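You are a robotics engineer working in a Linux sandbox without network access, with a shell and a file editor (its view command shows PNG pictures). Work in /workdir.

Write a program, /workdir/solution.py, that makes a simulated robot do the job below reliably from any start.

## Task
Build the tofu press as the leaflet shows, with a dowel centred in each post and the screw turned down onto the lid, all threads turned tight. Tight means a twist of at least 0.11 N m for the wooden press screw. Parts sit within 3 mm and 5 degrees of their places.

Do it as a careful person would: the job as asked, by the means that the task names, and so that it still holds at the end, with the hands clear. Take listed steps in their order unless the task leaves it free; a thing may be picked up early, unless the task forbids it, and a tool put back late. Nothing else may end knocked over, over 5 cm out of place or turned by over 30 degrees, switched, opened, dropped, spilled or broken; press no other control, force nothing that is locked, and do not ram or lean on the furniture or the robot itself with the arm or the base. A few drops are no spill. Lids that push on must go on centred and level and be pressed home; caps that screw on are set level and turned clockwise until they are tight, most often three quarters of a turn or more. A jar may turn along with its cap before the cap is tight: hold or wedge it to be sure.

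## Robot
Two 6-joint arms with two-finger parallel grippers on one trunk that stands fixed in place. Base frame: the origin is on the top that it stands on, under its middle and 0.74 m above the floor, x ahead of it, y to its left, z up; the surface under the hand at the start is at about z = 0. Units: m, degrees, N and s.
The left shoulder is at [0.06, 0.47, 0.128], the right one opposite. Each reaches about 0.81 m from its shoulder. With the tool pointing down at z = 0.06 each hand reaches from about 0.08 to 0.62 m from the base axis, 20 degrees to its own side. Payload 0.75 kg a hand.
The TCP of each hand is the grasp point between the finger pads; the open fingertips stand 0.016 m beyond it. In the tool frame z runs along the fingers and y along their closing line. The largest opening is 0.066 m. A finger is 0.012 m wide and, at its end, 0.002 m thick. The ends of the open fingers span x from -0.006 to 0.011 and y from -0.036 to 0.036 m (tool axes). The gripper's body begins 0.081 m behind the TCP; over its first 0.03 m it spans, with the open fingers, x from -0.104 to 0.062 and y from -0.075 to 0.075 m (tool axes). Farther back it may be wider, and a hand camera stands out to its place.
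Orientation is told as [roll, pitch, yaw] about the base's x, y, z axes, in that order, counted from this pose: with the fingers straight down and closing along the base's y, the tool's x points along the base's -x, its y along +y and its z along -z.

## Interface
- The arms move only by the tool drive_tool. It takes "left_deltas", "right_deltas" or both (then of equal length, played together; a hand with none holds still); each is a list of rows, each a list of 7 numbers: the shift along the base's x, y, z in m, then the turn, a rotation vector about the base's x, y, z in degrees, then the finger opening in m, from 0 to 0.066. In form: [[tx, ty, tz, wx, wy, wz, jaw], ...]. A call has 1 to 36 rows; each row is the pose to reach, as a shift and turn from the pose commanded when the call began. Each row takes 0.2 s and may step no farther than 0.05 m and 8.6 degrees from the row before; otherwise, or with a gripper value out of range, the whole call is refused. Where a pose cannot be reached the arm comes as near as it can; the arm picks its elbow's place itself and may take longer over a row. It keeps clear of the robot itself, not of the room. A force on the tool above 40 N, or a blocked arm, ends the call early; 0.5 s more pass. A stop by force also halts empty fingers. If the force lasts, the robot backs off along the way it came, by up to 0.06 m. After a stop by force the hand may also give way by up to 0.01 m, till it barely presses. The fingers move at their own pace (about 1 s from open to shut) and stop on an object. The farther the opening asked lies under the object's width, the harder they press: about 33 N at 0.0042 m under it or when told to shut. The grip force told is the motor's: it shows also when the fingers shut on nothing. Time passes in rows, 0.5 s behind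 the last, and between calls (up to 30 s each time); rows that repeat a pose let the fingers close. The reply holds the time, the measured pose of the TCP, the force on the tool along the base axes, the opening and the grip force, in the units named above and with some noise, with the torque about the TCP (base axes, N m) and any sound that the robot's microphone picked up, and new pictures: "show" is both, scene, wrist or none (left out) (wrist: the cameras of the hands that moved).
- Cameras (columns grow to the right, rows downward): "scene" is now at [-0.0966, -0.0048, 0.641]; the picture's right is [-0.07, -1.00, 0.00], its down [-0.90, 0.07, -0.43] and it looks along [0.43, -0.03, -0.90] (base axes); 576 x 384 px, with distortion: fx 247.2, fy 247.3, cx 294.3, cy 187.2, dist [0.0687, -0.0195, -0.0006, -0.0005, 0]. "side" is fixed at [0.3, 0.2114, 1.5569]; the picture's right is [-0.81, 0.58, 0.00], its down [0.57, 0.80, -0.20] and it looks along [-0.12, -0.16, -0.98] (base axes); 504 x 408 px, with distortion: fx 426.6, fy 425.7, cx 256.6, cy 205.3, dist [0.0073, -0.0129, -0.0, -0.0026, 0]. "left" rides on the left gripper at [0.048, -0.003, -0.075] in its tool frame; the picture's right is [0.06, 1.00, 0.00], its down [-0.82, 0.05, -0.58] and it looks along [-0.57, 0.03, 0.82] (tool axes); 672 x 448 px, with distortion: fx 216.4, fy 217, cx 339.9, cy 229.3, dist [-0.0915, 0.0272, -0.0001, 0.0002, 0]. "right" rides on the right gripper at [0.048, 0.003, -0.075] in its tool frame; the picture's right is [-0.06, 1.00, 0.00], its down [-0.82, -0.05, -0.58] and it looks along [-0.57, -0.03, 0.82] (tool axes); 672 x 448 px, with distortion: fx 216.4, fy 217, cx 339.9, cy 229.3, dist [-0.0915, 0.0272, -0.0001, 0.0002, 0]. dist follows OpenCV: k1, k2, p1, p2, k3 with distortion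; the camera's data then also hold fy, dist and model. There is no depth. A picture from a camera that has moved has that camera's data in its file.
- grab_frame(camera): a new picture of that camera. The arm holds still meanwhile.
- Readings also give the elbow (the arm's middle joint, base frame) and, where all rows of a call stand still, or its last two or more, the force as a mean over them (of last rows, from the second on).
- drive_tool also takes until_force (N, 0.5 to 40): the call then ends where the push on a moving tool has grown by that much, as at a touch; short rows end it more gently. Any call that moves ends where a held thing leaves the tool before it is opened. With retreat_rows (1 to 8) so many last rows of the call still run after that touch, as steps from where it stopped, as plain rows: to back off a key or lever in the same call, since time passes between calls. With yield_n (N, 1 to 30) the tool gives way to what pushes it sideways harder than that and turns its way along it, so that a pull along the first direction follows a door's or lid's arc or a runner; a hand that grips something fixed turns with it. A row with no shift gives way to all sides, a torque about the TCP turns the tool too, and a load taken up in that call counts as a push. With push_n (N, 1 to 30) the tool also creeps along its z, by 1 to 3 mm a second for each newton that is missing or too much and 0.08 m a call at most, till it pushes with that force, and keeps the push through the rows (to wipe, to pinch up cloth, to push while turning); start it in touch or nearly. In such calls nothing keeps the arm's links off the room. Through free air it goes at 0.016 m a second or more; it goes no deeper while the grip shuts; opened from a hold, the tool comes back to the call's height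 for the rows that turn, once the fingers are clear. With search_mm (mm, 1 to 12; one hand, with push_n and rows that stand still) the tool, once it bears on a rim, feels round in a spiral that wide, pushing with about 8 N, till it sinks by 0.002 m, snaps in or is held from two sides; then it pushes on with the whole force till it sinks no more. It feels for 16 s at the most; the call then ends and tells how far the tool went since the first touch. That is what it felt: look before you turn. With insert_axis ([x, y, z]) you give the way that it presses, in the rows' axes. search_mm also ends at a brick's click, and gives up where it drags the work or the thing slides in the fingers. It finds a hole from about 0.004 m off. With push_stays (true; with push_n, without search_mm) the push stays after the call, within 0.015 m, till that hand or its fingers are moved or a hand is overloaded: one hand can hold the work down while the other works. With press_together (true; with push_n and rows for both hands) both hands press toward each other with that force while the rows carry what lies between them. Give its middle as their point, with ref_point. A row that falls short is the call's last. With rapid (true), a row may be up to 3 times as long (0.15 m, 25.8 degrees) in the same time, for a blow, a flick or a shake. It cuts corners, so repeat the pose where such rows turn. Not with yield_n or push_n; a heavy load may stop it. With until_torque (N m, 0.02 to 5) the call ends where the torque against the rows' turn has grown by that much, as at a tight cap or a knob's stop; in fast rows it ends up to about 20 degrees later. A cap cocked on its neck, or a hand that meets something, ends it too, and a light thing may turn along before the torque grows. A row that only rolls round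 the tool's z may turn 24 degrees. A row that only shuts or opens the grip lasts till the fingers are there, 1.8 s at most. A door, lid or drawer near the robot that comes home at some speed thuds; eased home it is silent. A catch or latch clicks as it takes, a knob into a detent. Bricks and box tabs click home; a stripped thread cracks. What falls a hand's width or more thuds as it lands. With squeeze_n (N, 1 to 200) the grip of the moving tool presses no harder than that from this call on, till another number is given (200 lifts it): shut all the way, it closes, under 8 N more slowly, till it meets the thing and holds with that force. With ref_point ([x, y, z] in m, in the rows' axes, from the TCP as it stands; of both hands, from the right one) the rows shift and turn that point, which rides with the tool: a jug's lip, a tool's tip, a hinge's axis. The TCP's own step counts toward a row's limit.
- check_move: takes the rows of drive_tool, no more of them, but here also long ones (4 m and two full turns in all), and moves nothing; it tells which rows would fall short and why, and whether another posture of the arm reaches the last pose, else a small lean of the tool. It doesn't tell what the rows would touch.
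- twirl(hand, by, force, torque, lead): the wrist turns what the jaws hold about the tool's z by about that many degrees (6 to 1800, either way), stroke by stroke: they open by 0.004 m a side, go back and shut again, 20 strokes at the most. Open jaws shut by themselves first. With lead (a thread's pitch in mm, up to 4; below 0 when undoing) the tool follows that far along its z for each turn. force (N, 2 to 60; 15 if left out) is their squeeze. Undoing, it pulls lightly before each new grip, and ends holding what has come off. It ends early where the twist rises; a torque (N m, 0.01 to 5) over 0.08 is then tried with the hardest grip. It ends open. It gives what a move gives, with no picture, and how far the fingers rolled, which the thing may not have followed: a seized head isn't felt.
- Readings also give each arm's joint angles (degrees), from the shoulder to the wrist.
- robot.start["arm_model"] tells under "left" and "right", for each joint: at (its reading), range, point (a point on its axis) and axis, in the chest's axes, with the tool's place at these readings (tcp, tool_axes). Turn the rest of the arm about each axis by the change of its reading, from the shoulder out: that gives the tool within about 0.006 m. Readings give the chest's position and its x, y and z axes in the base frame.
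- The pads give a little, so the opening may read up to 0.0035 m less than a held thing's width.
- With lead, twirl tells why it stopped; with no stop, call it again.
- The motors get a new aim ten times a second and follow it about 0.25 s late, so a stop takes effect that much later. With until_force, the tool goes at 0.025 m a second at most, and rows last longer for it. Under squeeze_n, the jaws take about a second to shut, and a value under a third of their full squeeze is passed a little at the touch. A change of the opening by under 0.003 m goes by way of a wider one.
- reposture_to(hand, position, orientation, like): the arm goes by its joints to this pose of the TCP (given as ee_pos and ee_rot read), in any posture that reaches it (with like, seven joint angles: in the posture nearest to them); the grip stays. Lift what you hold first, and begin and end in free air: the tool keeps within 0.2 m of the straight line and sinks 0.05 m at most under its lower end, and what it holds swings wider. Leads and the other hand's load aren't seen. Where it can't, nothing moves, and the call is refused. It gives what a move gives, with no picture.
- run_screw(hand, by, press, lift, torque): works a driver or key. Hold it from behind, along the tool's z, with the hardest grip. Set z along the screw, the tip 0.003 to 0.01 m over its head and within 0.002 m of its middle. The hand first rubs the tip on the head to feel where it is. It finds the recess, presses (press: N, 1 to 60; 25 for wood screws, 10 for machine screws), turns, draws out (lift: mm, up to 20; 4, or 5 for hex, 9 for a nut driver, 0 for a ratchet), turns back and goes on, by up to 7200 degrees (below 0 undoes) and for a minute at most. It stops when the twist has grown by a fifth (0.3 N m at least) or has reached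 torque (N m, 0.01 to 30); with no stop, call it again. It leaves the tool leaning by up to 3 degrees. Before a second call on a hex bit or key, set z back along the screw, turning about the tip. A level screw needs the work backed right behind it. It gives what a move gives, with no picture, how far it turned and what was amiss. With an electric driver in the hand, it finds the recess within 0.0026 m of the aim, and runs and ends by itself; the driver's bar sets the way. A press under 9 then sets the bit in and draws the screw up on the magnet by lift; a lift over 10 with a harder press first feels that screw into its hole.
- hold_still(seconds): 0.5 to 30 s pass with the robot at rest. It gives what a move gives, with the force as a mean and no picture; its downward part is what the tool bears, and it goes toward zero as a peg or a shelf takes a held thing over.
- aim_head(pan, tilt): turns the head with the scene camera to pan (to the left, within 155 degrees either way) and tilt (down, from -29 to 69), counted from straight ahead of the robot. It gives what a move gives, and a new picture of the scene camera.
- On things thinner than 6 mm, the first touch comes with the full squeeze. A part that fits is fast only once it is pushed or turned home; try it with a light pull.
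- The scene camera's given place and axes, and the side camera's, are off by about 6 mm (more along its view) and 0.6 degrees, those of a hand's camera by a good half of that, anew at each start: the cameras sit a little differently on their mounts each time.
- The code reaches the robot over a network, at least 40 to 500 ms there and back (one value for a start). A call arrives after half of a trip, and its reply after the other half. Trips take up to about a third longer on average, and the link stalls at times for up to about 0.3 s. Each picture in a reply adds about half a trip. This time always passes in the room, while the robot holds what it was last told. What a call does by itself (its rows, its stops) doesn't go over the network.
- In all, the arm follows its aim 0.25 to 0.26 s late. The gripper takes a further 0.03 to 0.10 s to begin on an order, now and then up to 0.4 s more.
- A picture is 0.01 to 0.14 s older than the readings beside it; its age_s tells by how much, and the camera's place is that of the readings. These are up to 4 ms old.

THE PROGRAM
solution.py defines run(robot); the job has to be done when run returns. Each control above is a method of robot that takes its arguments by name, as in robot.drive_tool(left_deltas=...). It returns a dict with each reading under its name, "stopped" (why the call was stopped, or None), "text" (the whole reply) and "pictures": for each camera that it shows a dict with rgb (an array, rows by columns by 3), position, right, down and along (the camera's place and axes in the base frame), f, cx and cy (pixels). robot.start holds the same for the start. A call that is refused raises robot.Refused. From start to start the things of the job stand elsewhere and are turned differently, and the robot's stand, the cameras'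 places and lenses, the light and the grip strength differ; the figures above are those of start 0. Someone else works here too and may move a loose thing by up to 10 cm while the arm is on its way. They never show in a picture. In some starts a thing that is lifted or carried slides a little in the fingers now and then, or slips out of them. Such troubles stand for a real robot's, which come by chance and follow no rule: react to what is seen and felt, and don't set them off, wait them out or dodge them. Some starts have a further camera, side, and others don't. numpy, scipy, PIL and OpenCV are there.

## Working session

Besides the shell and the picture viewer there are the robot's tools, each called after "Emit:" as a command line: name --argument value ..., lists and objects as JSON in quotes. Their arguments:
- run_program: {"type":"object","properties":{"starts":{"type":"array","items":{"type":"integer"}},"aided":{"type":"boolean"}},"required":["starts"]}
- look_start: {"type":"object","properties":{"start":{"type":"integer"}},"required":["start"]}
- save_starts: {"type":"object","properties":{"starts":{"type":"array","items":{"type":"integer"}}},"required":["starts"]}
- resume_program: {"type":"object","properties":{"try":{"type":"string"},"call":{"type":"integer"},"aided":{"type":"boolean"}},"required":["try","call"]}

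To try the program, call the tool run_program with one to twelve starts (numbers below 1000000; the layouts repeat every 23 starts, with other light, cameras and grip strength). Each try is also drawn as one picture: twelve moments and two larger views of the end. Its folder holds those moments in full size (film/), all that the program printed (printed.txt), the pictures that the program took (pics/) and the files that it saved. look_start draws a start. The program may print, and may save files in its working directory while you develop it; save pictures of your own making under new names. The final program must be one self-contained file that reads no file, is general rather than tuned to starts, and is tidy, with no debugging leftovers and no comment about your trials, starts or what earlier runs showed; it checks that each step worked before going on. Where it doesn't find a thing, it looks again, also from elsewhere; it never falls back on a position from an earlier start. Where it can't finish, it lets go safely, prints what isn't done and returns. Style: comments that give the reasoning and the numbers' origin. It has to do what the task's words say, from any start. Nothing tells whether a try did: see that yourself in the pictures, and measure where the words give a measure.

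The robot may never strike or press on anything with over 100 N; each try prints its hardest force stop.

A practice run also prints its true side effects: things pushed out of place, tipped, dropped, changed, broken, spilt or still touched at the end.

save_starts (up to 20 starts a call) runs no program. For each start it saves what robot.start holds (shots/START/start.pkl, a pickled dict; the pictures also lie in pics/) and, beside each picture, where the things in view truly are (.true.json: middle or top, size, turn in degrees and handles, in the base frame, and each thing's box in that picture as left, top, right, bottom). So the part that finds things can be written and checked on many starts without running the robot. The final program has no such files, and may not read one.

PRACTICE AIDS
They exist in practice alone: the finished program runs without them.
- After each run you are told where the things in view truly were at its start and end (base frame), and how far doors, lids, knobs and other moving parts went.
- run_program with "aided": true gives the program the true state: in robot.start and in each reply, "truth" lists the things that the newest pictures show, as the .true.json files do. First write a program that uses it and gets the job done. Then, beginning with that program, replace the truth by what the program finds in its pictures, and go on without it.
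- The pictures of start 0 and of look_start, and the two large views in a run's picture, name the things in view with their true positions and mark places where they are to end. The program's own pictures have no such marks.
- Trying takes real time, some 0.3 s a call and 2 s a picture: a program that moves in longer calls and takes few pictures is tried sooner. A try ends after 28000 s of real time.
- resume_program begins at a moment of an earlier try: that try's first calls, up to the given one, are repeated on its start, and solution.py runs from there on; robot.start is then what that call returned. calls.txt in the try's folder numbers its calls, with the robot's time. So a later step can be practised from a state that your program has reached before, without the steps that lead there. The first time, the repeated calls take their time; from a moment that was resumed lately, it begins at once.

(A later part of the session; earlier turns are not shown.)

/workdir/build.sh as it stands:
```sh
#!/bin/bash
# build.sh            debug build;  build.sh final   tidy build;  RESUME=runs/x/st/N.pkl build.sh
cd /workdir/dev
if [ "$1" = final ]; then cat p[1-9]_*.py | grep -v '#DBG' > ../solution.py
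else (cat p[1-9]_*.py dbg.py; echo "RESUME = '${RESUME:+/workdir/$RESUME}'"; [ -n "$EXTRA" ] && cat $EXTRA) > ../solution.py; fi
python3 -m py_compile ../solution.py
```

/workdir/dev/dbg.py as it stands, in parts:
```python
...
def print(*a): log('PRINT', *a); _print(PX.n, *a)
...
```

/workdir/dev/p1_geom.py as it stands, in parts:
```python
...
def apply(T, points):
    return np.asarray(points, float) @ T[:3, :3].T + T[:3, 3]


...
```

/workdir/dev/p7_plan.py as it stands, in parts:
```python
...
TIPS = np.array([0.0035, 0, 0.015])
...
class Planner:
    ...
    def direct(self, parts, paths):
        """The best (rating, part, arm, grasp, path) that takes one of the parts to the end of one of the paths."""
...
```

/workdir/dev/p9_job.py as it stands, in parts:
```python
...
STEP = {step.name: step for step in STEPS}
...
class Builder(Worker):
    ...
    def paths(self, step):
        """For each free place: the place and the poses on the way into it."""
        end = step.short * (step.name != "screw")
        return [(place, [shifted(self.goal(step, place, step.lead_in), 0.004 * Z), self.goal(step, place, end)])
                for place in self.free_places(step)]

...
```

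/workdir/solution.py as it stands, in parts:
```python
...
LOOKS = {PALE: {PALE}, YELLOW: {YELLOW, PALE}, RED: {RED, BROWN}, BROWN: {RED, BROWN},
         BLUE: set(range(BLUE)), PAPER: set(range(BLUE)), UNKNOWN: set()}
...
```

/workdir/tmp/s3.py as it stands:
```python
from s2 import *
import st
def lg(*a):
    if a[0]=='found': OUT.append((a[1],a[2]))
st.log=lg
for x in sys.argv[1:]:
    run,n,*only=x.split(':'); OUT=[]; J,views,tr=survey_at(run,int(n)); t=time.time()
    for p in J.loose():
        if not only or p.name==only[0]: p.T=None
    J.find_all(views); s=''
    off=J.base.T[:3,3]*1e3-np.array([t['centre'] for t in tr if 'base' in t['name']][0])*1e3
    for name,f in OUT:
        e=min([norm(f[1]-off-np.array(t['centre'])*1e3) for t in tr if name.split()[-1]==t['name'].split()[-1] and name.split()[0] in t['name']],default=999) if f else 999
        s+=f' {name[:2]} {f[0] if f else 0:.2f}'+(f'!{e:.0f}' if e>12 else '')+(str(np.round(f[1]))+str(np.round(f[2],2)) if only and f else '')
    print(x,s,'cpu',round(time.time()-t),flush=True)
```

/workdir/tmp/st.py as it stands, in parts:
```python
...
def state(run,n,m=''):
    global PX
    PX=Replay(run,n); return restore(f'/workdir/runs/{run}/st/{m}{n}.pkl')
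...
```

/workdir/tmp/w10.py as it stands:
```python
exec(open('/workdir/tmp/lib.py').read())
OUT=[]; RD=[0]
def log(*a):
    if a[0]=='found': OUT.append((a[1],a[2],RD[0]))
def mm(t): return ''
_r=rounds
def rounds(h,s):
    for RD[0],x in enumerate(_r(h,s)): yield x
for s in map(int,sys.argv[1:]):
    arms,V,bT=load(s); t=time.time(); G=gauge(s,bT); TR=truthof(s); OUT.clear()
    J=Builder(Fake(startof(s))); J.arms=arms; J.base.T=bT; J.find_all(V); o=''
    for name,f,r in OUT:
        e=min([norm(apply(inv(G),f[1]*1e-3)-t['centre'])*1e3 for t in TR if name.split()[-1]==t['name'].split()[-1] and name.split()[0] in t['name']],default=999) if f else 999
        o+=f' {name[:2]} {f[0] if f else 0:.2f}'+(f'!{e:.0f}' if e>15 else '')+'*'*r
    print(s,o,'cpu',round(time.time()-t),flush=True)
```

View /workdir/tmp/a.png

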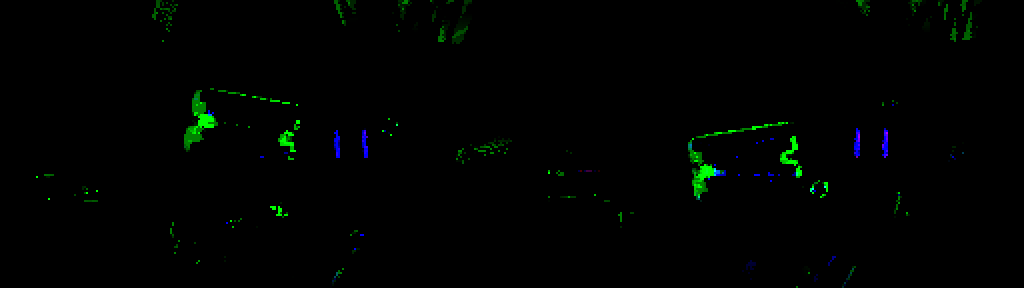

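```bash
cd /workdir/tmp; cat > t1.py <<'E'
from st import *
import st
J,_,_=state('030_start100',520); p=[q for q in J.kinds['dowel'] if q.seat is None][0]
plan=J.direct([p],[x for _,x in J.paths(STEP['dowel'])]); print(plan and (plan[0],plan[2].name,apply(plan[3].T,TIPS)*1e3,plan[3].cost))
E
timeout 100 python3 t1.py 2>&1 | tail -3; (for x in 029_start52:508 029_start68:737 029_start55:151 029_start55:455 029_start48:100 029_start48:158 029_start48:214 029_start48:292 030_start107:46; do timeout 300 python3 s3.py $x 2>&1 | tail -1; done > s_a.txt &) ; (for x in 029_start47:133 029_start47:656 029_start47:722 028_start28:464 029_start27:629 030_start100:102 029_start52:149 029_start52:393 029_start51:46 029_start51:679 028_start27:601; do timeout 300 python3 s3.py $x 2>&1 | tail -1; done > s_b.txt &); sleep 480; cat s_a.txt s_b.txt | sed 's/ 0\./ ./g' | tail -50 | cut -c1-130; cat ../dev/sab.py; grep -h 'left the tool' -B3 ../runs/0{28,30}*/log.txt | grep -E 'grip|grasp|left the' | cut -c1-90 | tail -20
```

```text
(np.float64(2.2931847519109905), 'right', array([  0., -30.,  -5.]), 2.15)
029_start52:508  be .79 po .84 po .85 sc .83 do .90 do .86 cpu 24
029_start68:737  sc .75 do .92 do .89 cpu 68
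029_start55:151  be .83 li .86 po .87 po .90 lo .92 lo .87 sh .87 sh .86 sc .79 do .88 do .87 cpu 56
029_start55:455  be .77 po .89 sc .78 do .91 do .90 cpu 37
029_start48:100  be .81 li .88 po .81 po .80 lo .69 lo .73 sh .78 sh .74 sc .71 do .86 do .87 cpu 36
029_start48:158  be .88 li .85 po .82 po .81 lo .68 lo .69 sh .70 sh .68 sc .71 do .88 do .87 cpu 73
029_start48:214  be .86 li .85 po .85 po .79 lo .74 lo .73 sh .81 sh .80 sc .73 do .88 do .87 cpu 31
029_start48:292  be .85 li .83 po .82 po .83 lo .71 lo .71 sh .80 sh .74 sc .73 do .88 do .83 cpu 32
030_start107:46  be .78 li .92 po .87 po .81 lo .82 lo .81 sh .70 sh .83 sc .78 do .87 do .81 cpu 29
029_start47:133  be .72 li .84 po .78 po .84 lo .85 lo .79 sh .85 sh .81 sc .76 do .88 do .85 cpu 34
029_start47:656  sc .76 cpu 16
029_start47:722  sc .77 cpu 14
028_start28:464  be .79 po .84 po .73 sc .77 do .92 do .88 cpu 23
029_start27:629  sc .83 do .89 cpu 43
030_start100:102  be .85 li .82 po .85 po .88 lo .79 lo .76 sh .81 sh .87 sc .84 do .92 do .79 cpu 31
029_start52:149  be .78 li .87 po .80 po .77 lo .88 lo .82 sh .80 sh .72 sc .77 do .90 do .86 cpu 32
029_start52:393  be .77 li .86 po .73 po .83 sc .75 do .89 do .89 cpu 28
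029_start51:46  be .83 li .75 po .80 po .79 lo .80 lo .80 sh .82 sh .79 sc .76 do .88 do .85 cpu 49
029_start51:679  sc .73 do .91 cpu 16
028_start27:601  sc .86 cpu 14

START = int(os.getcwd().split('start')[-1]) if 'start' in os.getcwd() else -1
LAY = {50: [('screw', (80, 0)), ('screw', (180, 0)), ('dowel', (0, 0))], 68: [('long side', (40, 0)), ('short side', (40, 0))]}.get(START, [])
DROP = {55: {'long side': 0, 'beam': 0}, 51: {'short side': 0, 'screw': 0}, 52: {'post': 1, 'dowel': 1}, 48: {'lid': 1, 'beam': 1}, 47: {'long side': 1, 'screw': 1}}.get(START, {})
def lay(job, part, tip):
    here = {arm: job.rate_taking(arm, part.grasps, part, part.T) for arm in job.arms}; plans = []
    flat = tip == (40, 0); keep = list(job.kept_free)
    for T in itertools.islice(job.free_spots(part, turn(np.array([90 if flat else tip[0], tip[1], 0]) * DEG)), 150):
        if flat:
            rot = T[:3, :3] @ turn(-50 * DEG * X); T = pose([*T[:2, 3], T[2, 3] - 0.005 - apply(pose(rot=rot), part.shape.points)[:, 2].min()], rot)
        for arm in job.arms:
            r = here[arm] + job.rate_resting(arm, part.grasps, part, T) - 4 * norm((T - part.T)[:3, 3])
            if r.max() > -np.inf: plans.append((r.max(), arm, part.grasps[r.argmax()], T))
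    _, arm, grasp, T = max(plans, key=lambda p: p[0]); log('LAY', part.name, tip, T[:3, 3] * 1e3)
    job.pick(part, arm, grasp); job.set_down(arm, T); job.park()
_move = Builder.move
def move(self):
    if LAY and self.bring_base():
        name, tip = LAY.pop(0); self.kept_free = [zone_around(self.base.T, 20)]; lay(self, self.kinds[name][0], tip); return False
    return False if LAY else _move(self)
Builder.move = move
_carry = Worker.carry
def carry(self, arm, T):
    if arm.held.name in DROP:
        if DROP.pop(arm.held.name):
            way = [arm.q] + list(self.route(arm, arm.joints_for(T @ inv(arm.held.grip)))); arm.swing([way[0] + 0.4 * (way[1] - way[0])])
        log('DROP', arm.held.name, arm.tool[:3, 3] * 1e3); arm.grip(arm.grasp.opening); arm.grip(0); self.check_hold(arm)
    _carry(self, arm, T)
Worker.carry = carry
230 454s at grasp lid [0.9 0.4 1.2 | -0.2 0.0 0.2]
232 458s    ! drive_tool stopped in row 7 (left hand): the held thing left the tool; the c
232 458s PRINT trouble: the left hand stopped: stopped in row 7 (left hand): the held thin
51 124s at grasp beam [1.1 1.8 1.4 | -0.2 0.3 -0.1]
54 128s grip beam 0.75 [-0.9 -0.1 -2.2 | 0.0 -0.0 0.0] 0.0434
55 133s    ! drive_tool stopped in row 13 (right hand): the held thing left the tool; the 
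55 133s PRINT trouble: the right hand stopped: stopped in row 13 (right hand): the held th
```

```bash
cd /workdir; pgrep -fa 's3.py|w10.py|mock.py' | head -3; ./build.sh final && python3 tmp/lint.py; ./build.sh; grep -c 'LOOKS\|least_room\|exposed' solution.py
cp -r dev dev_bak_031; ls runs | tail -3
```

```text
attrs never read set()
undefined set()
2536 lines; long: 0 120
11
030_start105
030_start106
030_start107
```

```bash
cd /workdir/runs; sed -n '/^6[2-9] /,/^86 /p' 030_start103/log.txt | grep -v 'home' | cut -c1-150 | head -30; grep -c . 030_start103/log.txt; for r in 030_start10[1235-7]; do echo $r $(grep -E 'REFIT' $r/log.txt | awk '{print $4}' | tr '\n' ' ') sway $(grep -c sway $r/log.txt) lost $(ls $r/ov | grep -c lost); done
```

```text
63 152s spot lid 0.87 [0.2 -0.8 -2.7 | 0.3 -0.7 0.2]
64 156s MARK move
64 156s ASIDE beam right [ 139.85 -127.71   26.57] [0.08 0.01 1.  ] [ 459.02 -336.43   15.  ] [0. 0. 1.]
66 176s spot beam 0.76 [-0.9 2.2 -2.5 | 0.6 0.4 0.1]
68 178s spot beam 0.82 [-0.1 0.5 -0.8 | 0.2 -0.0 0.1]
69 180s at grasp beam [0.1 -0.8 0.1 | 0.1 -0.1 -0.1]
72 184s grip beam 0.71 [-0.2 -0.1 -1.0 | -0.3 0.0 -0.3] 0.0432
75 198s grip beam 0.79 [-0.4 -0.0 -0.1 | 0.0 0.0 0.0] 0.0432
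80 205s spot beam 0.78 [0.8 -0.3 -1.6 | -1.0 0.0 -0.2]
81 210s MARK move
83 217s   fit own 0.95 0 [1.2 -0.2 -0.4 | 0.1 0.1 -0.1]
83 217s   fit base 0.96/380
85 219s   fit own 0.14 29 [0.0 0.0 0.0 | 0.0 0.0 0.0]
85 219s PRINT trouble: the press isn't where it was
85 219s MARK trouble
131 315s survey again 2 0.96 [423.63  57.35  20.08] 89.6
131 315s again long side 0.82 [-0.3 -0.1 1.0 | -0.3 0.2 -0.1]
131 315s again long side 0.84 [-0.8 0.0 0.8 | -0.1 1.4 -0.0]
131 315s again short side 0.75 [0.2 0.0 0.6 | -0.0 0.1 -0.0]
131 315s again short side 0.87 [0.7 -0.2 0.3 | -0.0 -1.0 -0.1]
131 315s again lid 0.87 [0.2 -2.3 2.2 | 0.2 0.4 -0.1]
131 315s again post 0.86 [-0.4 -0.2 -0.3 | -0.0 0.1 0.2]
131 315s again post 0.85 [0.3 -0.7 0.6 | 0.1 -0.3 -3.9]
131 315s again beam 0.88 [-0.1 -1.1 3.2 | 0.7 0.6 -0.2]
131 315s again dowel 0.89 [0.1 -0.0 -0.2 | -0.4 0.1 0.2]
131 315s again dowel 0.89 [-0.2 -0.1 0.8 | 0.7 -0.2 0.1]
131 315s again screw 0.82 [-0.3 0.0 -0.2 | 0.2 0.1 -0.9]
131 315s MARK move
133 330s   fit own 0.93 0 [1.4 -0.9 0.7 | 0.2 0.4 0.2]
133 330s   fit base 0.95/354
768
030_start101 post dowel dowel dowel dowel dowel sway 5 lost 0
030_start102 post dowel dowel dowel sway 3 lost 0
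030_start103 dowel dowel sway 9 lost 1
030_start105 post dowel dowel dowel dowel sway 4 lost 0
030_start106 dowel dowel dowel dowel sway 11 lost 0
030_start107 dowel dowel dowel dowel sway 1 lost 0
```

```bash
cd /workdir && ls dev tmp | head -100 && wc -l dev/*.py solution.py && cat build.sh
```

```text
ALWAYS pipe offline scripts through 2>&1 | tail -N (a recursion traceback once ate 25k tokens)
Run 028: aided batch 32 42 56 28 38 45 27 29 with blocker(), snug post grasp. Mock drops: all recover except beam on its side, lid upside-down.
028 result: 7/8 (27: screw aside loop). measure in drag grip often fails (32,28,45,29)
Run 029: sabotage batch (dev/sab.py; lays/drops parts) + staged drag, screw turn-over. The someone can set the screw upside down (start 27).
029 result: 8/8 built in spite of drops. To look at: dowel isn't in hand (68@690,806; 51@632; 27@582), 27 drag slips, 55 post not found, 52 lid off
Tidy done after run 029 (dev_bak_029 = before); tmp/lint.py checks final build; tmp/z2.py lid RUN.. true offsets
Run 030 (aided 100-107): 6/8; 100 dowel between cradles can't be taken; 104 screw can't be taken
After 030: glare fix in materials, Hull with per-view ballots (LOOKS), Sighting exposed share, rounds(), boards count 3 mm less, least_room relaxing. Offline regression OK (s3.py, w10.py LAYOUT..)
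dev:
dbg.py
flag.py
k0.py
k1.py
p1_geom.py
p2_parts.py
p3_fit.py
p4_arm.py
p5_see.py
p6_find.py
p7_plan.py
p8_work.py
p9_job.py
sab.py
shapes_par.py
x0.py
x1.py
x10.py
x11.py
x2.py
x3.py
x4.py
x5.py
x6.py
x7.py
x8.py
x9.py

tmp:
a.png
b.jpg
b.png
beamviews.pkl
c1.pkl
c1.py
c2.py
c3.py
c4.py
c5.py
c6.py
c7.py
c8.py
c9.py
cal.pkl
cal0.pkl
cal1.pkl
cal2.pkl
cal3.pkl
cam.py
det0.pkl
det1.pkl
det10.pkl
det11.pkl
det12.pkl
det13.pkl
det14.pkl
det15.pkl
det16.pkl
det17.pkl
det18.pkl
det19.pkl
det2.pkl
det20.pkl
det21.pkl
det22.pkl
det3.pkl
det4.pkl
det5.pkl
det6.pkl
det7.pkl
det8.pkl
det9.pkl
dims.py
dv.py
e1.py
e2.py
e3.py
ed.py
f1.py
f2.py
f3.py
f4.py
f5.py
f6.py
g1.py
g2.py
h1.py
h455.png
h46.png
hues.pkl
lg.sh
lib.py
lint.py
m0.txt
m1.txt
m2.txt
m_a.txt
m_b.txt
mock.py
    98 dev/dbg.py
     1 dev/flag.py
    53 dev/k0.py
    29 dev/k1.py
   169 dev/p1_geom.py
   183 dev/p2_parts.py
   212 dev/p3_fit.py
   245 dev/p4_arm.py
   133 dev/p5_see.py
   304 dev/p6_find.py
   409 dev/p7_plan.py
   468 dev/p8_work.py
   448 dev/p9_job.py
    29 dev/sab.py
    89 dev/shapes_par.py
    29 dev/x0.py
    53 dev/x1.py
    23 dev/x10.py
    39 dev/x11.py
    14 dev/x2.py
    16 dev/x3.py
    36 dev/x4.py
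    36 dev/x5.py
    27 dev/x6.py
    14 dev/x7.py
    44 dev/x8.py
     3 dev/x9.py
  2670 solution.py
  5874 total
#!/bin/bash
# build.sh            debug build;  build.sh final   tidy build;  RESUME=runs/x/st/N.pkl build.sh
cd /workdir/dev
if [ "$1" = final ]; then cat p[1-9]_*.py | grep -v '#DBG' > ../solution.py
else (cat p[1-9]_*.py dbg.py; echo "RESUME = '${RESUME:+/workdir/$RESUME}'"; [ -n "$EXTRA" ] && cat $EXTRA) > ../solution.py; fi
python3 -m py_compile ../solution.py
```

```bash
cd /workdir && ./build.sh && cd tmp && timeout 400 python3 mock.py 16 20 2>&1 | tail -8 | cut -c1-200
```

```text
16:0 drag loL5.0 loL4.8 shL4.7 shL4.5 liL4.9 poR4.8 poR4.3 beR4.6 doR3.8 re-do1 doR3.5 re-do1 scR4.5 OK []  769s cpu 22
20:0 via-scR drag loL4.9 loL4.7 shL4.8 shL4.6 liL4.9 poR4.8 poR4.3 beR4.3 doR3.8 re-do1 doR3.5 re-do1 scR4.5 OK []  794s cpu 26
```

Emit:
run_program --starts '[108,109,110,111,112,113,114,115]' --aided true

```text
start 108: the program ran to its end; ended at 1453 s after 835 calls; force stops 0; side effects: none; picture: runs/031_start108/film.png
truly, at the start (base frame, m): tofu press base middle [0.288, 0.029, 0.02], turned -64.0 degrees; long mould side middle [0.417, 0.469, 0.04], turned -87.0 degrees; short mould side middle [0.292, 0.471, 0.038], turned -87.0 degrees; press post middle [0.543, -0.372, 0.082], turned -66.0 degrees; beam dowel middle [0.34, -0.229, 0.024], turned -90.0 degrees; long mould side middle [0.357, 0.465, 0.04], turned -87.0 degrees; short mould side middle [0.232, 0.468, 0.038], turned -87.0 degrees; press post middle [0.367, -0.436, 0.092], turned -130.0 degrees; beam dowel middle [0.34, -0.299, 0.024], turned -90.0 degrees; mould lid middle [0.268, 0.333, 0.048], turned 176.0 degrees; press beam middle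 [0.195, -0.338, 0.021], turned -82.0 degrees; wooden press screw middle [0.385, -0.516, 0.039], turned -138.0 degrees; blue draining board middle [0.325, 0.408, 0.011], turned -87.0 degrees; tofu press leaflet middle [0.618, 0.032, 0.133], turned -89.0 degrees; blue draining board middle [0.355, -0.33, 0.018], turned -90.0 degrees
truly, at the end (base frame, m): tofu press base middle [0.26, -0.002, 0.02], turned 2.0 degrees; long mould side middle [0.259, 0.043, 0.065], turned 2.0 degrees; short mould side middle [0.201, -0.004, 0.068], turned -88.0 degrees; press post middle [0.148, -0.006, 0.088], turned 2.0 degrees; beam dowel middle [0.148, -0.005, 0.146], turned 2.0 degrees; long mould side middle [0.261, -0.047, 0.065], turned 2.0 degrees; short mould side middle [0.32, -0.001, 0.068], turned 92.0 degrees; press post middle [0.373, 0.001, 0.088], turned 2.0 degrees; beam dowel middle [0.372, 0.0, 0.146], turned -179.0 degrees; mould lid middle [0.26, -0.003, 0.078], turned -178.0 degrees; press beam middle [0.26, -0.002, 0.135], turned 1.0 degrees; wooden press screw middle [0.26, -0.002, 0.155], turned -53.0 degrees; blue draining board middle [0.325, 0.408, 0.011], turned -87.0 degrees; blue draining board middle [0.355, -0.329, 0.018], turned -90.0 degrees
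548 trouble: the dowel doesn't find its way in
835 The press is built and its screw is tight.
835 1453s END cpu 201

start 109: the program ran to its end; ended at 1393 s after 692 calls; force stops 0; side effects: none; picture: runs/031_start109/film.png
truly, at the start (base frame, m): tofu press base middle [0.218, 0.069, 0.02], turned 147.0 degrees; long mould side middle [0.401, 0.486, 0.04], turned -90.0 degrees; short mould side middle [0.276, 0.496, 0.038], turned -90.0 degrees; press post middle [0.377, -0.341, 0.092], turned -81.0 degrees; beam dowel middle [0.283, -0.171, 0.024], turned -85.0 degrees; long mould side middle [0.341, 0.486, 0.04], turned -90.0 degrees; short mould side middle [0.216, 0.496, 0.038], turned -90.0 degrees; press post middle [0.315, -0.333, 0.092], turned -84.0 degrees; beam dowel middle [0.289, -0.241, 0.024], turned -85.0 degrees; mould lid middle [0.203, 0.314, 0.048], turned -140.0 degrees; press beam middle [0.118, -0.246, 0.021], turned 71.0 degrees; wooden press screw middle [0.463, -0.287, 0.039], turned 110.0 degrees; blue draining board middle [0.305, 0.431, 0.011], turned -90.0 degrees; blue draining board middle [0.306, -0.27, 0.018], turned -85.0 degrees; tofu press leaflet middle [0.568, 0.058, 0.133], turned -91.0 degrees
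truly, at the end (base frame, m): tofu press base middle [0.249, -0.009, 0.02], turned 178.0 degrees; long mould side middle [0.247, -0.055, 0.065], turned -3.0 degrees; short mould side middle [0.189, -0.007, 0.068], turned -92.0 degrees; press post middle [0.137, -0.004, 0.088], turned -2.0 degrees; beam dowel middle [0.36, -0.016, 0.146], turned -3.0 degrees; long mould side middle [0.251, 0.035, 0.065], turned -2.0 degrees; short mould side middle [0.31, -0.013, 0.068], turned -93.0 degrees; press post middle [0.361, -0.015, 0.088], turned 177.0 degrees; beam dowel middle [0.138, -0.004, 0.146], turned -2.0 degrees; mould lid middle [0.249, -0.009, 0.078], turned 177.0 degrees; press beam middle [0.248, -0.009, 0.135], turned 177.0 degrees; wooden press screw middle [0.248, -0.009, 0.155], turned 124.0 degrees; blue draining board middle [0.305, 0.431, 0.011], turned -90.0 degrees; blue draining board middle [0.306, -0.27, 0.018], turned -85.0 degrees
692 The press is built and its screw is tight.
692 1393s END cpu 183

start 110: the program ran to its end; ended at 1948 s after 992 calls; force stops 0; side effects: none; picture: runs/031_start110/film.png
truly, at the start (base frame, m): tofu press base middle [0.305, 0.043, 0.02], turned -82.0 degrees; long mould side middle [0.413, 0.451, 0.04], turned -89.0 degrees; short mould side middle [0.287, 0.458, 0.038], turned -89.0 degrees; press post middle [0.335, -0.474, 0.092], turned 59.0 degrees; beam dowel middle [0.357, -0.229, 0.024], turned -92.0 degrees; long mould side middle [0.353, 0.45, 0.04], turned -89.0 degrees; short mould side middle [0.227, 0.457, 0.038], turned -89.0 degrees; press post middle [0.443, -0.309, 0.092], turned 151.0 degrees; beam dowel middle [0.355, -0.299, 0.024], turned -92.0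 degrees; mould lid middle [0.158, 0.307, 0.043], turned -94.0 degrees; press beam middle [0.18, -0.345, 0.022], turned -11.0 degrees; wooden press screw middle [0.243, -0.135, 0.039], turned -6.0 degrees; tofu press leaflet middle [0.599, 0.112, 0.133], turned -94.0 degrees; blue draining board middle [0.319, 0.394, 0.011], turned -89.0 degrees; blue draining board middle [0.369, -0.33, 0.018], turned -92.0 degrees
truly, at the end (base frame, m): tofu press base middle [0.254, -0.009, 0.02], turned 3.0 degrees; long mould side middle [0.256, -0.055, 0.065], turned 3.0 degrees; short mould side middle [0.315, -0.007, 0.068], turned -87.0 degrees; press post middle [0.142, -0.015, 0.088], turned -178.0 degrees; beam dowel middle [0.141, -0.014, 0.146], turned 2.0 degrees; long mould side middle [0.252, 0.035, 0.065], turned 3.0 degrees; short mould side middle [0.194, -0.013, 0.068], turned 93.0 degrees; press post middle [0.365, -0.004, 0.088], turned -178.0 degrees; beam dowel middle [0.365, -0.003, 0.146], turned 2.0 degrees; mould lid middle [0.254, -0.01, 0.078], turned 3.0 degrees; press beam middle [0.253, -0.009, 0.135], turned -177.0 degrees; wooden press screw middle [0.253, -0.009, 0.155], turned 67.0 degrees; blue draining board middle [0.318, 0.394, 0.011], turned -89.0 degrees; blue draining board middle [0.369, -0.33, 0.018], turned -92.0 degrees
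266 trouble: the short side doesn't find its way in
432 trouble: a short side isn't found
992 The press is built and its screw is tight.
992 1947s END cpu 488

start 111: the program ran to its end; ended at 1887 s after 896 calls; force stops 0; side effects: none; picture: runs/031_start111/film.png
truly, at the start (base frame, m): tofu press base middle [0.325, 0.039, 0.02], turned 6.0 degrees; long mould side middle [0.379, 0.495, 0.04], turned -90.0 degrees; short mould side middle [0.254, 0.506, 0.038], turned -90.0 degrees; press post middle [0.235, -0.398, 0.092], turned 174.0 degrees; beam dowel middle [0.302, -0.188, 0.024], turned -93.0 degrees; long mould side middle [0.319, 0.495, 0.04], turned -90.0 degrees; short mould side middle [0.194, 0.506, 0.038], turned -90.0 degrees; press post middle [0.326, -0.426, 0.092], turned 157.0 degrees; beam dowel middle [0.299, -0.258, 0.024], turned -93.0 degrees; mould lid middle [0.084, 0.244, 0.038], turned -91.0 degrees; press beam middle [0.121, -0.214, 0.015], turned -101.0 degrees; wooden press screw middle [0.469, -0.306, 0.039], turned -173.0 degrees; tofu press leaflet middle [0.58, 0.057, 0.133], turned -90.0 degrees; blue draining board middle [0.312, -0.289, 0.018], turned -93.0 degrees; blue draining board middle [0.283, 0.44, 0.011], turned -90.0 degrees
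truly, at the end (base frame, m): tofu press base middle [0.251, -0.007, 0.02], turned -3.0 degrees; long mould side middle [0.254, 0.038, 0.065], turned 177.0 degrees; short mould side middle [0.192, -0.005, 0.068], turned -93.0 degrees; press post middle [0.137, 0.0, 0.088], turned 177.0 degrees; beam dowel middle [0.362, -0.012, 0.146], turned -3.0 degrees; long mould side middle [0.25, -0.052, 0.065], turned -3.0 degrees; short mould side middle [0.311, -0.01, 0.068], turned 87.0 degrees; press post middle [0.363, -0.012, 0.088], turned -3.0 degrees; beam dowel middle [0.137, 0.0, 0.146], turned -2.0 degrees; mould lid middle [0.251, -0.007, 0.078], turned -3.0 degrees; press beam middle [0.25, -0.006, 0.135], turned 177.0 degrees; wooden press screw middle [0.25, -0.006, 0.155], turned 123.0 degrees; blue draining board middle [0.277, 0.44, 0.011], turned -90.0 degrees; blue draining board middle [0.312, -0.289, 0.018], turned -93.0 degrees
187 trouble: the left hand stopped: out of reach
237 trouble: the short side isn't where it was
896 The press is built and its screw is tight.
896 1887s END cpu 476

start 112: the program ran to its end; ended at 1645 s after 934 calls; force stops 0; side effects: none; picture: runs/031_start112/film.png
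truly, at the start (base frame, m): tofu press base middle [0.4, -0.005, 0.02], turned -77.0 degrees; long mould side middle [0.456, 0.398, 0.04], turned -93.0 degrees; short mould side middle [0.331, 0.414, 0.038], turned -93.0 degrees; press post middle [0.437, -0.472, 0.092], turned -36.0 degrees; beam dowel middle [0.43, -0.287, 0.024], turned -100.0 degrees; long mould side middle [0.396, 0.4, 0.04], turned -93.0 degrees; short mould side middle [0.271, 0.417, 0.038], turned -93.0 degrees; press post middle [0.439, -0.399, 0.092], turned -75.0 degrees; beam dowel middle [0.418, -0.356, 0.024], turned -100.0 degrees; mould lid middle [0.293, 0.233, 0.048], turned -156.0 degrees; press beam middle [0.281, -0.313, 0.025], turned 96.0 degrees; wooden press screw middle [0.234, -0.076, 0.039], turned -175.0 degrees; blue draining board middle [0.358, 0.347, 0.011], turned -93.0 degrees; blue draining board middle [0.428, -0.389, 0.018], turned -100.0 degrees; tofu press leaflet middle [0.63, 0.037, 0.133], turned -91.0 degrees
truly, at the end (base frame, m): tofu press base middle [0.245, -0.008, 0.02], turned 2.0 degrees; long mould side middle [0.246, -0.053, 0.065], turned 2.0 degrees; short mould side middle [0.305, -0.006, 0.068], turned -88.0 degrees; press post middle [0.357, -0.005, 0.088], turned 2.0 degrees; beam dowel middle [0.357, -0.005, 0.146], turned 3.0 degrees; long mould side middle [0.243, 0.036, 0.065], turned 2.0 degrees; short mould side middle [0.185, -0.011, 0.068], turned -88.0 degrees; press post middle [0.132, -0.013, 0.088], turned 2.0 degrees; beam dowel middle [0.132, -0.014, 0.146], turned 2.0 degrees; mould lid middle [0.244, -0.008, 0.078], turned -178.0 degrees; press beam middle [0.245, -0.009, 0.135], turned 2.0 degrees; wooden press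 screw middle [0.245, -0.009, 0.155], turned -112.0 degrees; blue draining board middle [0.358, 0.347, 0.011], turned -93.0 degrees; blue draining board middle [0.428, -0.389, 0.018], turned -100.0 degrees
336 trouble: the right arm has no free way
625 trouble: the right hand stopped: stopped in row 7 (right hand): the held thing left the tool; the commanded pose is now the measured one
626 while clearing up: the screw isn't in the hand
934 The press is built and its screw is tight.
934 1645s END cpu 257

start 113: the program ran to its end; ended at 1416 s after 708 calls; force stops 0; side effects: none; picture: runs/031_start113/film.png
truly, at the start (base frame, m): tofu press base middle [0.216, -0.038, 0.02], turned 180.0 degrees; long mould side middle [0.458, 0.43, 0.04], turned -97.0 degrees; short mould side middle [0.335, 0.454, 0.038], turned -97.0 degrees; press post middle [0.373, -0.357, 0.092], turned 38.0 degrees; beam dowel middle [0.35, -0.242, 0.024], turned -87.0 degrees; long mould side middle [0.398, 0.437, 0.04], turned -97.0 degrees; short mould side middle [0.275, 0.461, 0.038], turned -97.0 degrees; press post middle [0.169, -0.277, 0.082], turned 50.0 degrees; beam dowel middle [0.354, -0.312, 0.024], turned -87.0 degrees; mould lid middle [0.309, 0.277, 0.048], turned -52.0 degrees; press beam middle [0.27, -0.347, 0.033], turned -87.0 degrees; wooden press screw middle [0.397, -0.435, 0.049], turned -143.0 degrees; tofu press leaflet middle [0.625, 0.015, 0.133], turned -90.0 degrees; blue draining board middle [0.357, 0.386, 0.011], turned -97.0 degrees; blue draining board middle [0.37, -0.342, 0.018], turned -87.0 degrees
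truly, at the end (base frame, m): tofu press base middle [0.257, -0.006, 0.02], turned 179.0 degrees; long mould side middle [0.257, -0.051, 0.065], turned -1.0 degrees; short mould side middle [0.318, -0.007, 0.068], turned -91.0 degrees; press post middle [0.144, -0.005, 0.088], turned -1.0 degrees; beam dowel middle [0.369, -0.007, 0.146], turned -1.0 degrees; long mould side middle [0.258, 0.039, 0.065], turned 179.0 degrees; short mould side middle [0.197, -0.006, 0.068], turned 89.0 degrees; press post middle [0.369, -0.008, 0.088], turned -1.0 degrees; beam dowel middle [0.143, -0.005, 0.146], turned -1.0 degrees; mould lid middle [0.258, -0.006, 0.078], turned 180.0 degrees; press beam middle [0.256, -0.007, 0.135], turned -1.0 degrees; wooden press screw middle [0.256, -0.007, 0.155], turned -59.0 degrees; blue draining board middle [0.357, 0.386, 0.011], turned -97.0 degrees; blue draining board middle [0.37, -0.342, 0.018], turned -87.0 degrees
708 The press is built and its screw is tight.
708 1416s END cpu 176

start 114: the program ran to its end; ended at 1684 s after 948 calls; force stops 0; side effects: none; picture: runs/031_start114/film.png
truly, at the start (base frame, m): tofu press base middle [0.302, 0.083, 0.02], turned -84.0 degrees; long mould side middle [0.411, 0.469, 0.04], turned -90.0 degrees; short mould side middle [0.286, 0.479, 0.038], turned -90.0 degrees; press post middle [0.346, -0.5, 0.013], turned 169.0 degrees; beam dowel middle [0.223, -0.149, 0.024], turned -79.0 degrees; long mould side middle [0.351, 0.469, 0.04], turned -90.0 degrees; short mould side middle [0.226, 0.479, 0.038], turned -90.0 degrees; press post middle [0.249, -0.299, 0.092], turned 89.0 degrees; beam dowel middle [0.236, -0.218, 0.024], turned -79.0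 degrees; mould lid middle [0.169, 0.297, 0.045], turned 87.0 degrees; press beam middle [0.073, -0.196, 0.015], turned 94.0 degrees; wooden press screw middle [0.342, -0.188, 0.049], turned 112.0 degrees; blue draining board middle [0.316, 0.414, 0.011], turned -90.0 degrees; tofu press leaflet middle [0.554, -0.045, 0.133], turned -95.0 degrees; blue draining board middle [0.257, -0.246, 0.018], turned -79.0 degrees
truly, at the end (base frame, m): tofu press base middle [0.237, 0.009, 0.02], turned -174.0 degrees; long mould side middle [0.233, 0.053, 0.065], turned -174.0 degrees; short mould side middle [0.178, 0.002, 0.068], turned 96.0 degrees; press post middle [0.124, -0.002, 0.088], turned 5.0 degrees; beam dowel middle [0.125, 0.0, 0.146], turned -174.0 degrees; long mould side middle [0.242, -0.037, 0.065], turned -174.0 degrees; short mould side middle [0.297, 0.013, 0.068], turned 96.0 degrees; press post middle [0.348, 0.019, 0.088], turned -175.0 degrees; beam dowel middle [0.347, 0.019, 0.146], turned 5.0 degrees; mould lid middle [0.237, 0.008, 0.078], turned -175.0 degrees; press beam middle [0.236, 0.009, 0.135], turned -175.0 degrees; wooden press screw middle [0.236, 0.009, 0.155], turned 130.0 degrees; blue draining board middle [0.316, 0.414, 0.011], turned -90.0 degrees; blue draining board middle [0.257, -0.246, 0.018], turned -79.0 degrees
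948 The press is built and its screw is tight.
948 1684s END cpu 253

start 115: the program ran to its end; ended at 1356 s after 749 calls; force stops 0; side effects: none; picture: runs/031_start115/film.png
truly, at the start (base frame, m): tofu press base middle [0.371, -0.027, 0.02], turned 7.0 degrees; long mould side middle [0.417, 0.371, 0.04], turned -114.0 degrees; short mould side middle [0.307, 0.43, 0.038], turned -114.0 degrees; press post middle [0.26, -0.521, 0.082], turned 94.0 degrees; beam dowel middle [0.36, -0.212, 0.024], turned -92.0 degrees; long mould side middle [0.363, 0.395, 0.04], turned -114.0 degrees; short mould side middle [0.252, 0.454, 0.038], turned -114.0 degrees; press post middle [0.126, -0.216, 0.082], turned 21.0 degrees; beam dowel middle [0.357, -0.282, 0.024], turned -92.0 degrees; mould lid middle [0.289, 0.226, 0.048], turned -116.0 degrees; press beam middle [0.271, -0.309, 0.033], turned -92.0 degrees; wooden press screw middle [0.439, -0.29, 0.049], turned 90.0 degrees; blue draining board middle [0.308, 0.358, 0.011], turned -114.0 degrees; blue draining board middle [0.371, -0.314, 0.018], turned -92.0 degrees; tofu press leaflet middle [0.631, 0.112, 0.133], turned -90.0 degrees
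truly, at the end (base frame, m): tofu press base middle [0.254, -0.004, 0.02], turned -1.0 degrees; long mould side middle [0.253, -0.049, 0.065], turned -1.0 degrees; short mould side middle [0.315, -0.005, 0.068], turned -91.0 degrees; press post middle [0.142, -0.001, 0.088], turned 178.0 degrees; beam dowel middle [0.367, -0.006, 0.146], turned -1.0 degrees; long mould side middle [0.255, 0.041, 0.065], turned 179.0 degrees; short mould side middle [0.195, -0.002, 0.068], turned 89.0 degrees; press post middle [0.367, -0.006, 0.088], turned -1.0 degrees; beam dowel middle [0.142, -0.002, 0.146], turned -1.0 degrees; mould lid middle [0.255, -0.004, 0.078], turned 179.0 degrees; press beam middle [0.255, -0.004, 0.135], turned 179.0 degrees; wooden press screw middle [0.255, -0.004, 0.155], turned -173.0 degrees; blue draining board middle [0.309, 0.358, 0.011], turned -114.0 degrees; blue draining board middle [0.371, -0.314, 0.018], turned -92.0 degrees
749 The press is built and its screw is tight.
749 1356s END cpu 175
```

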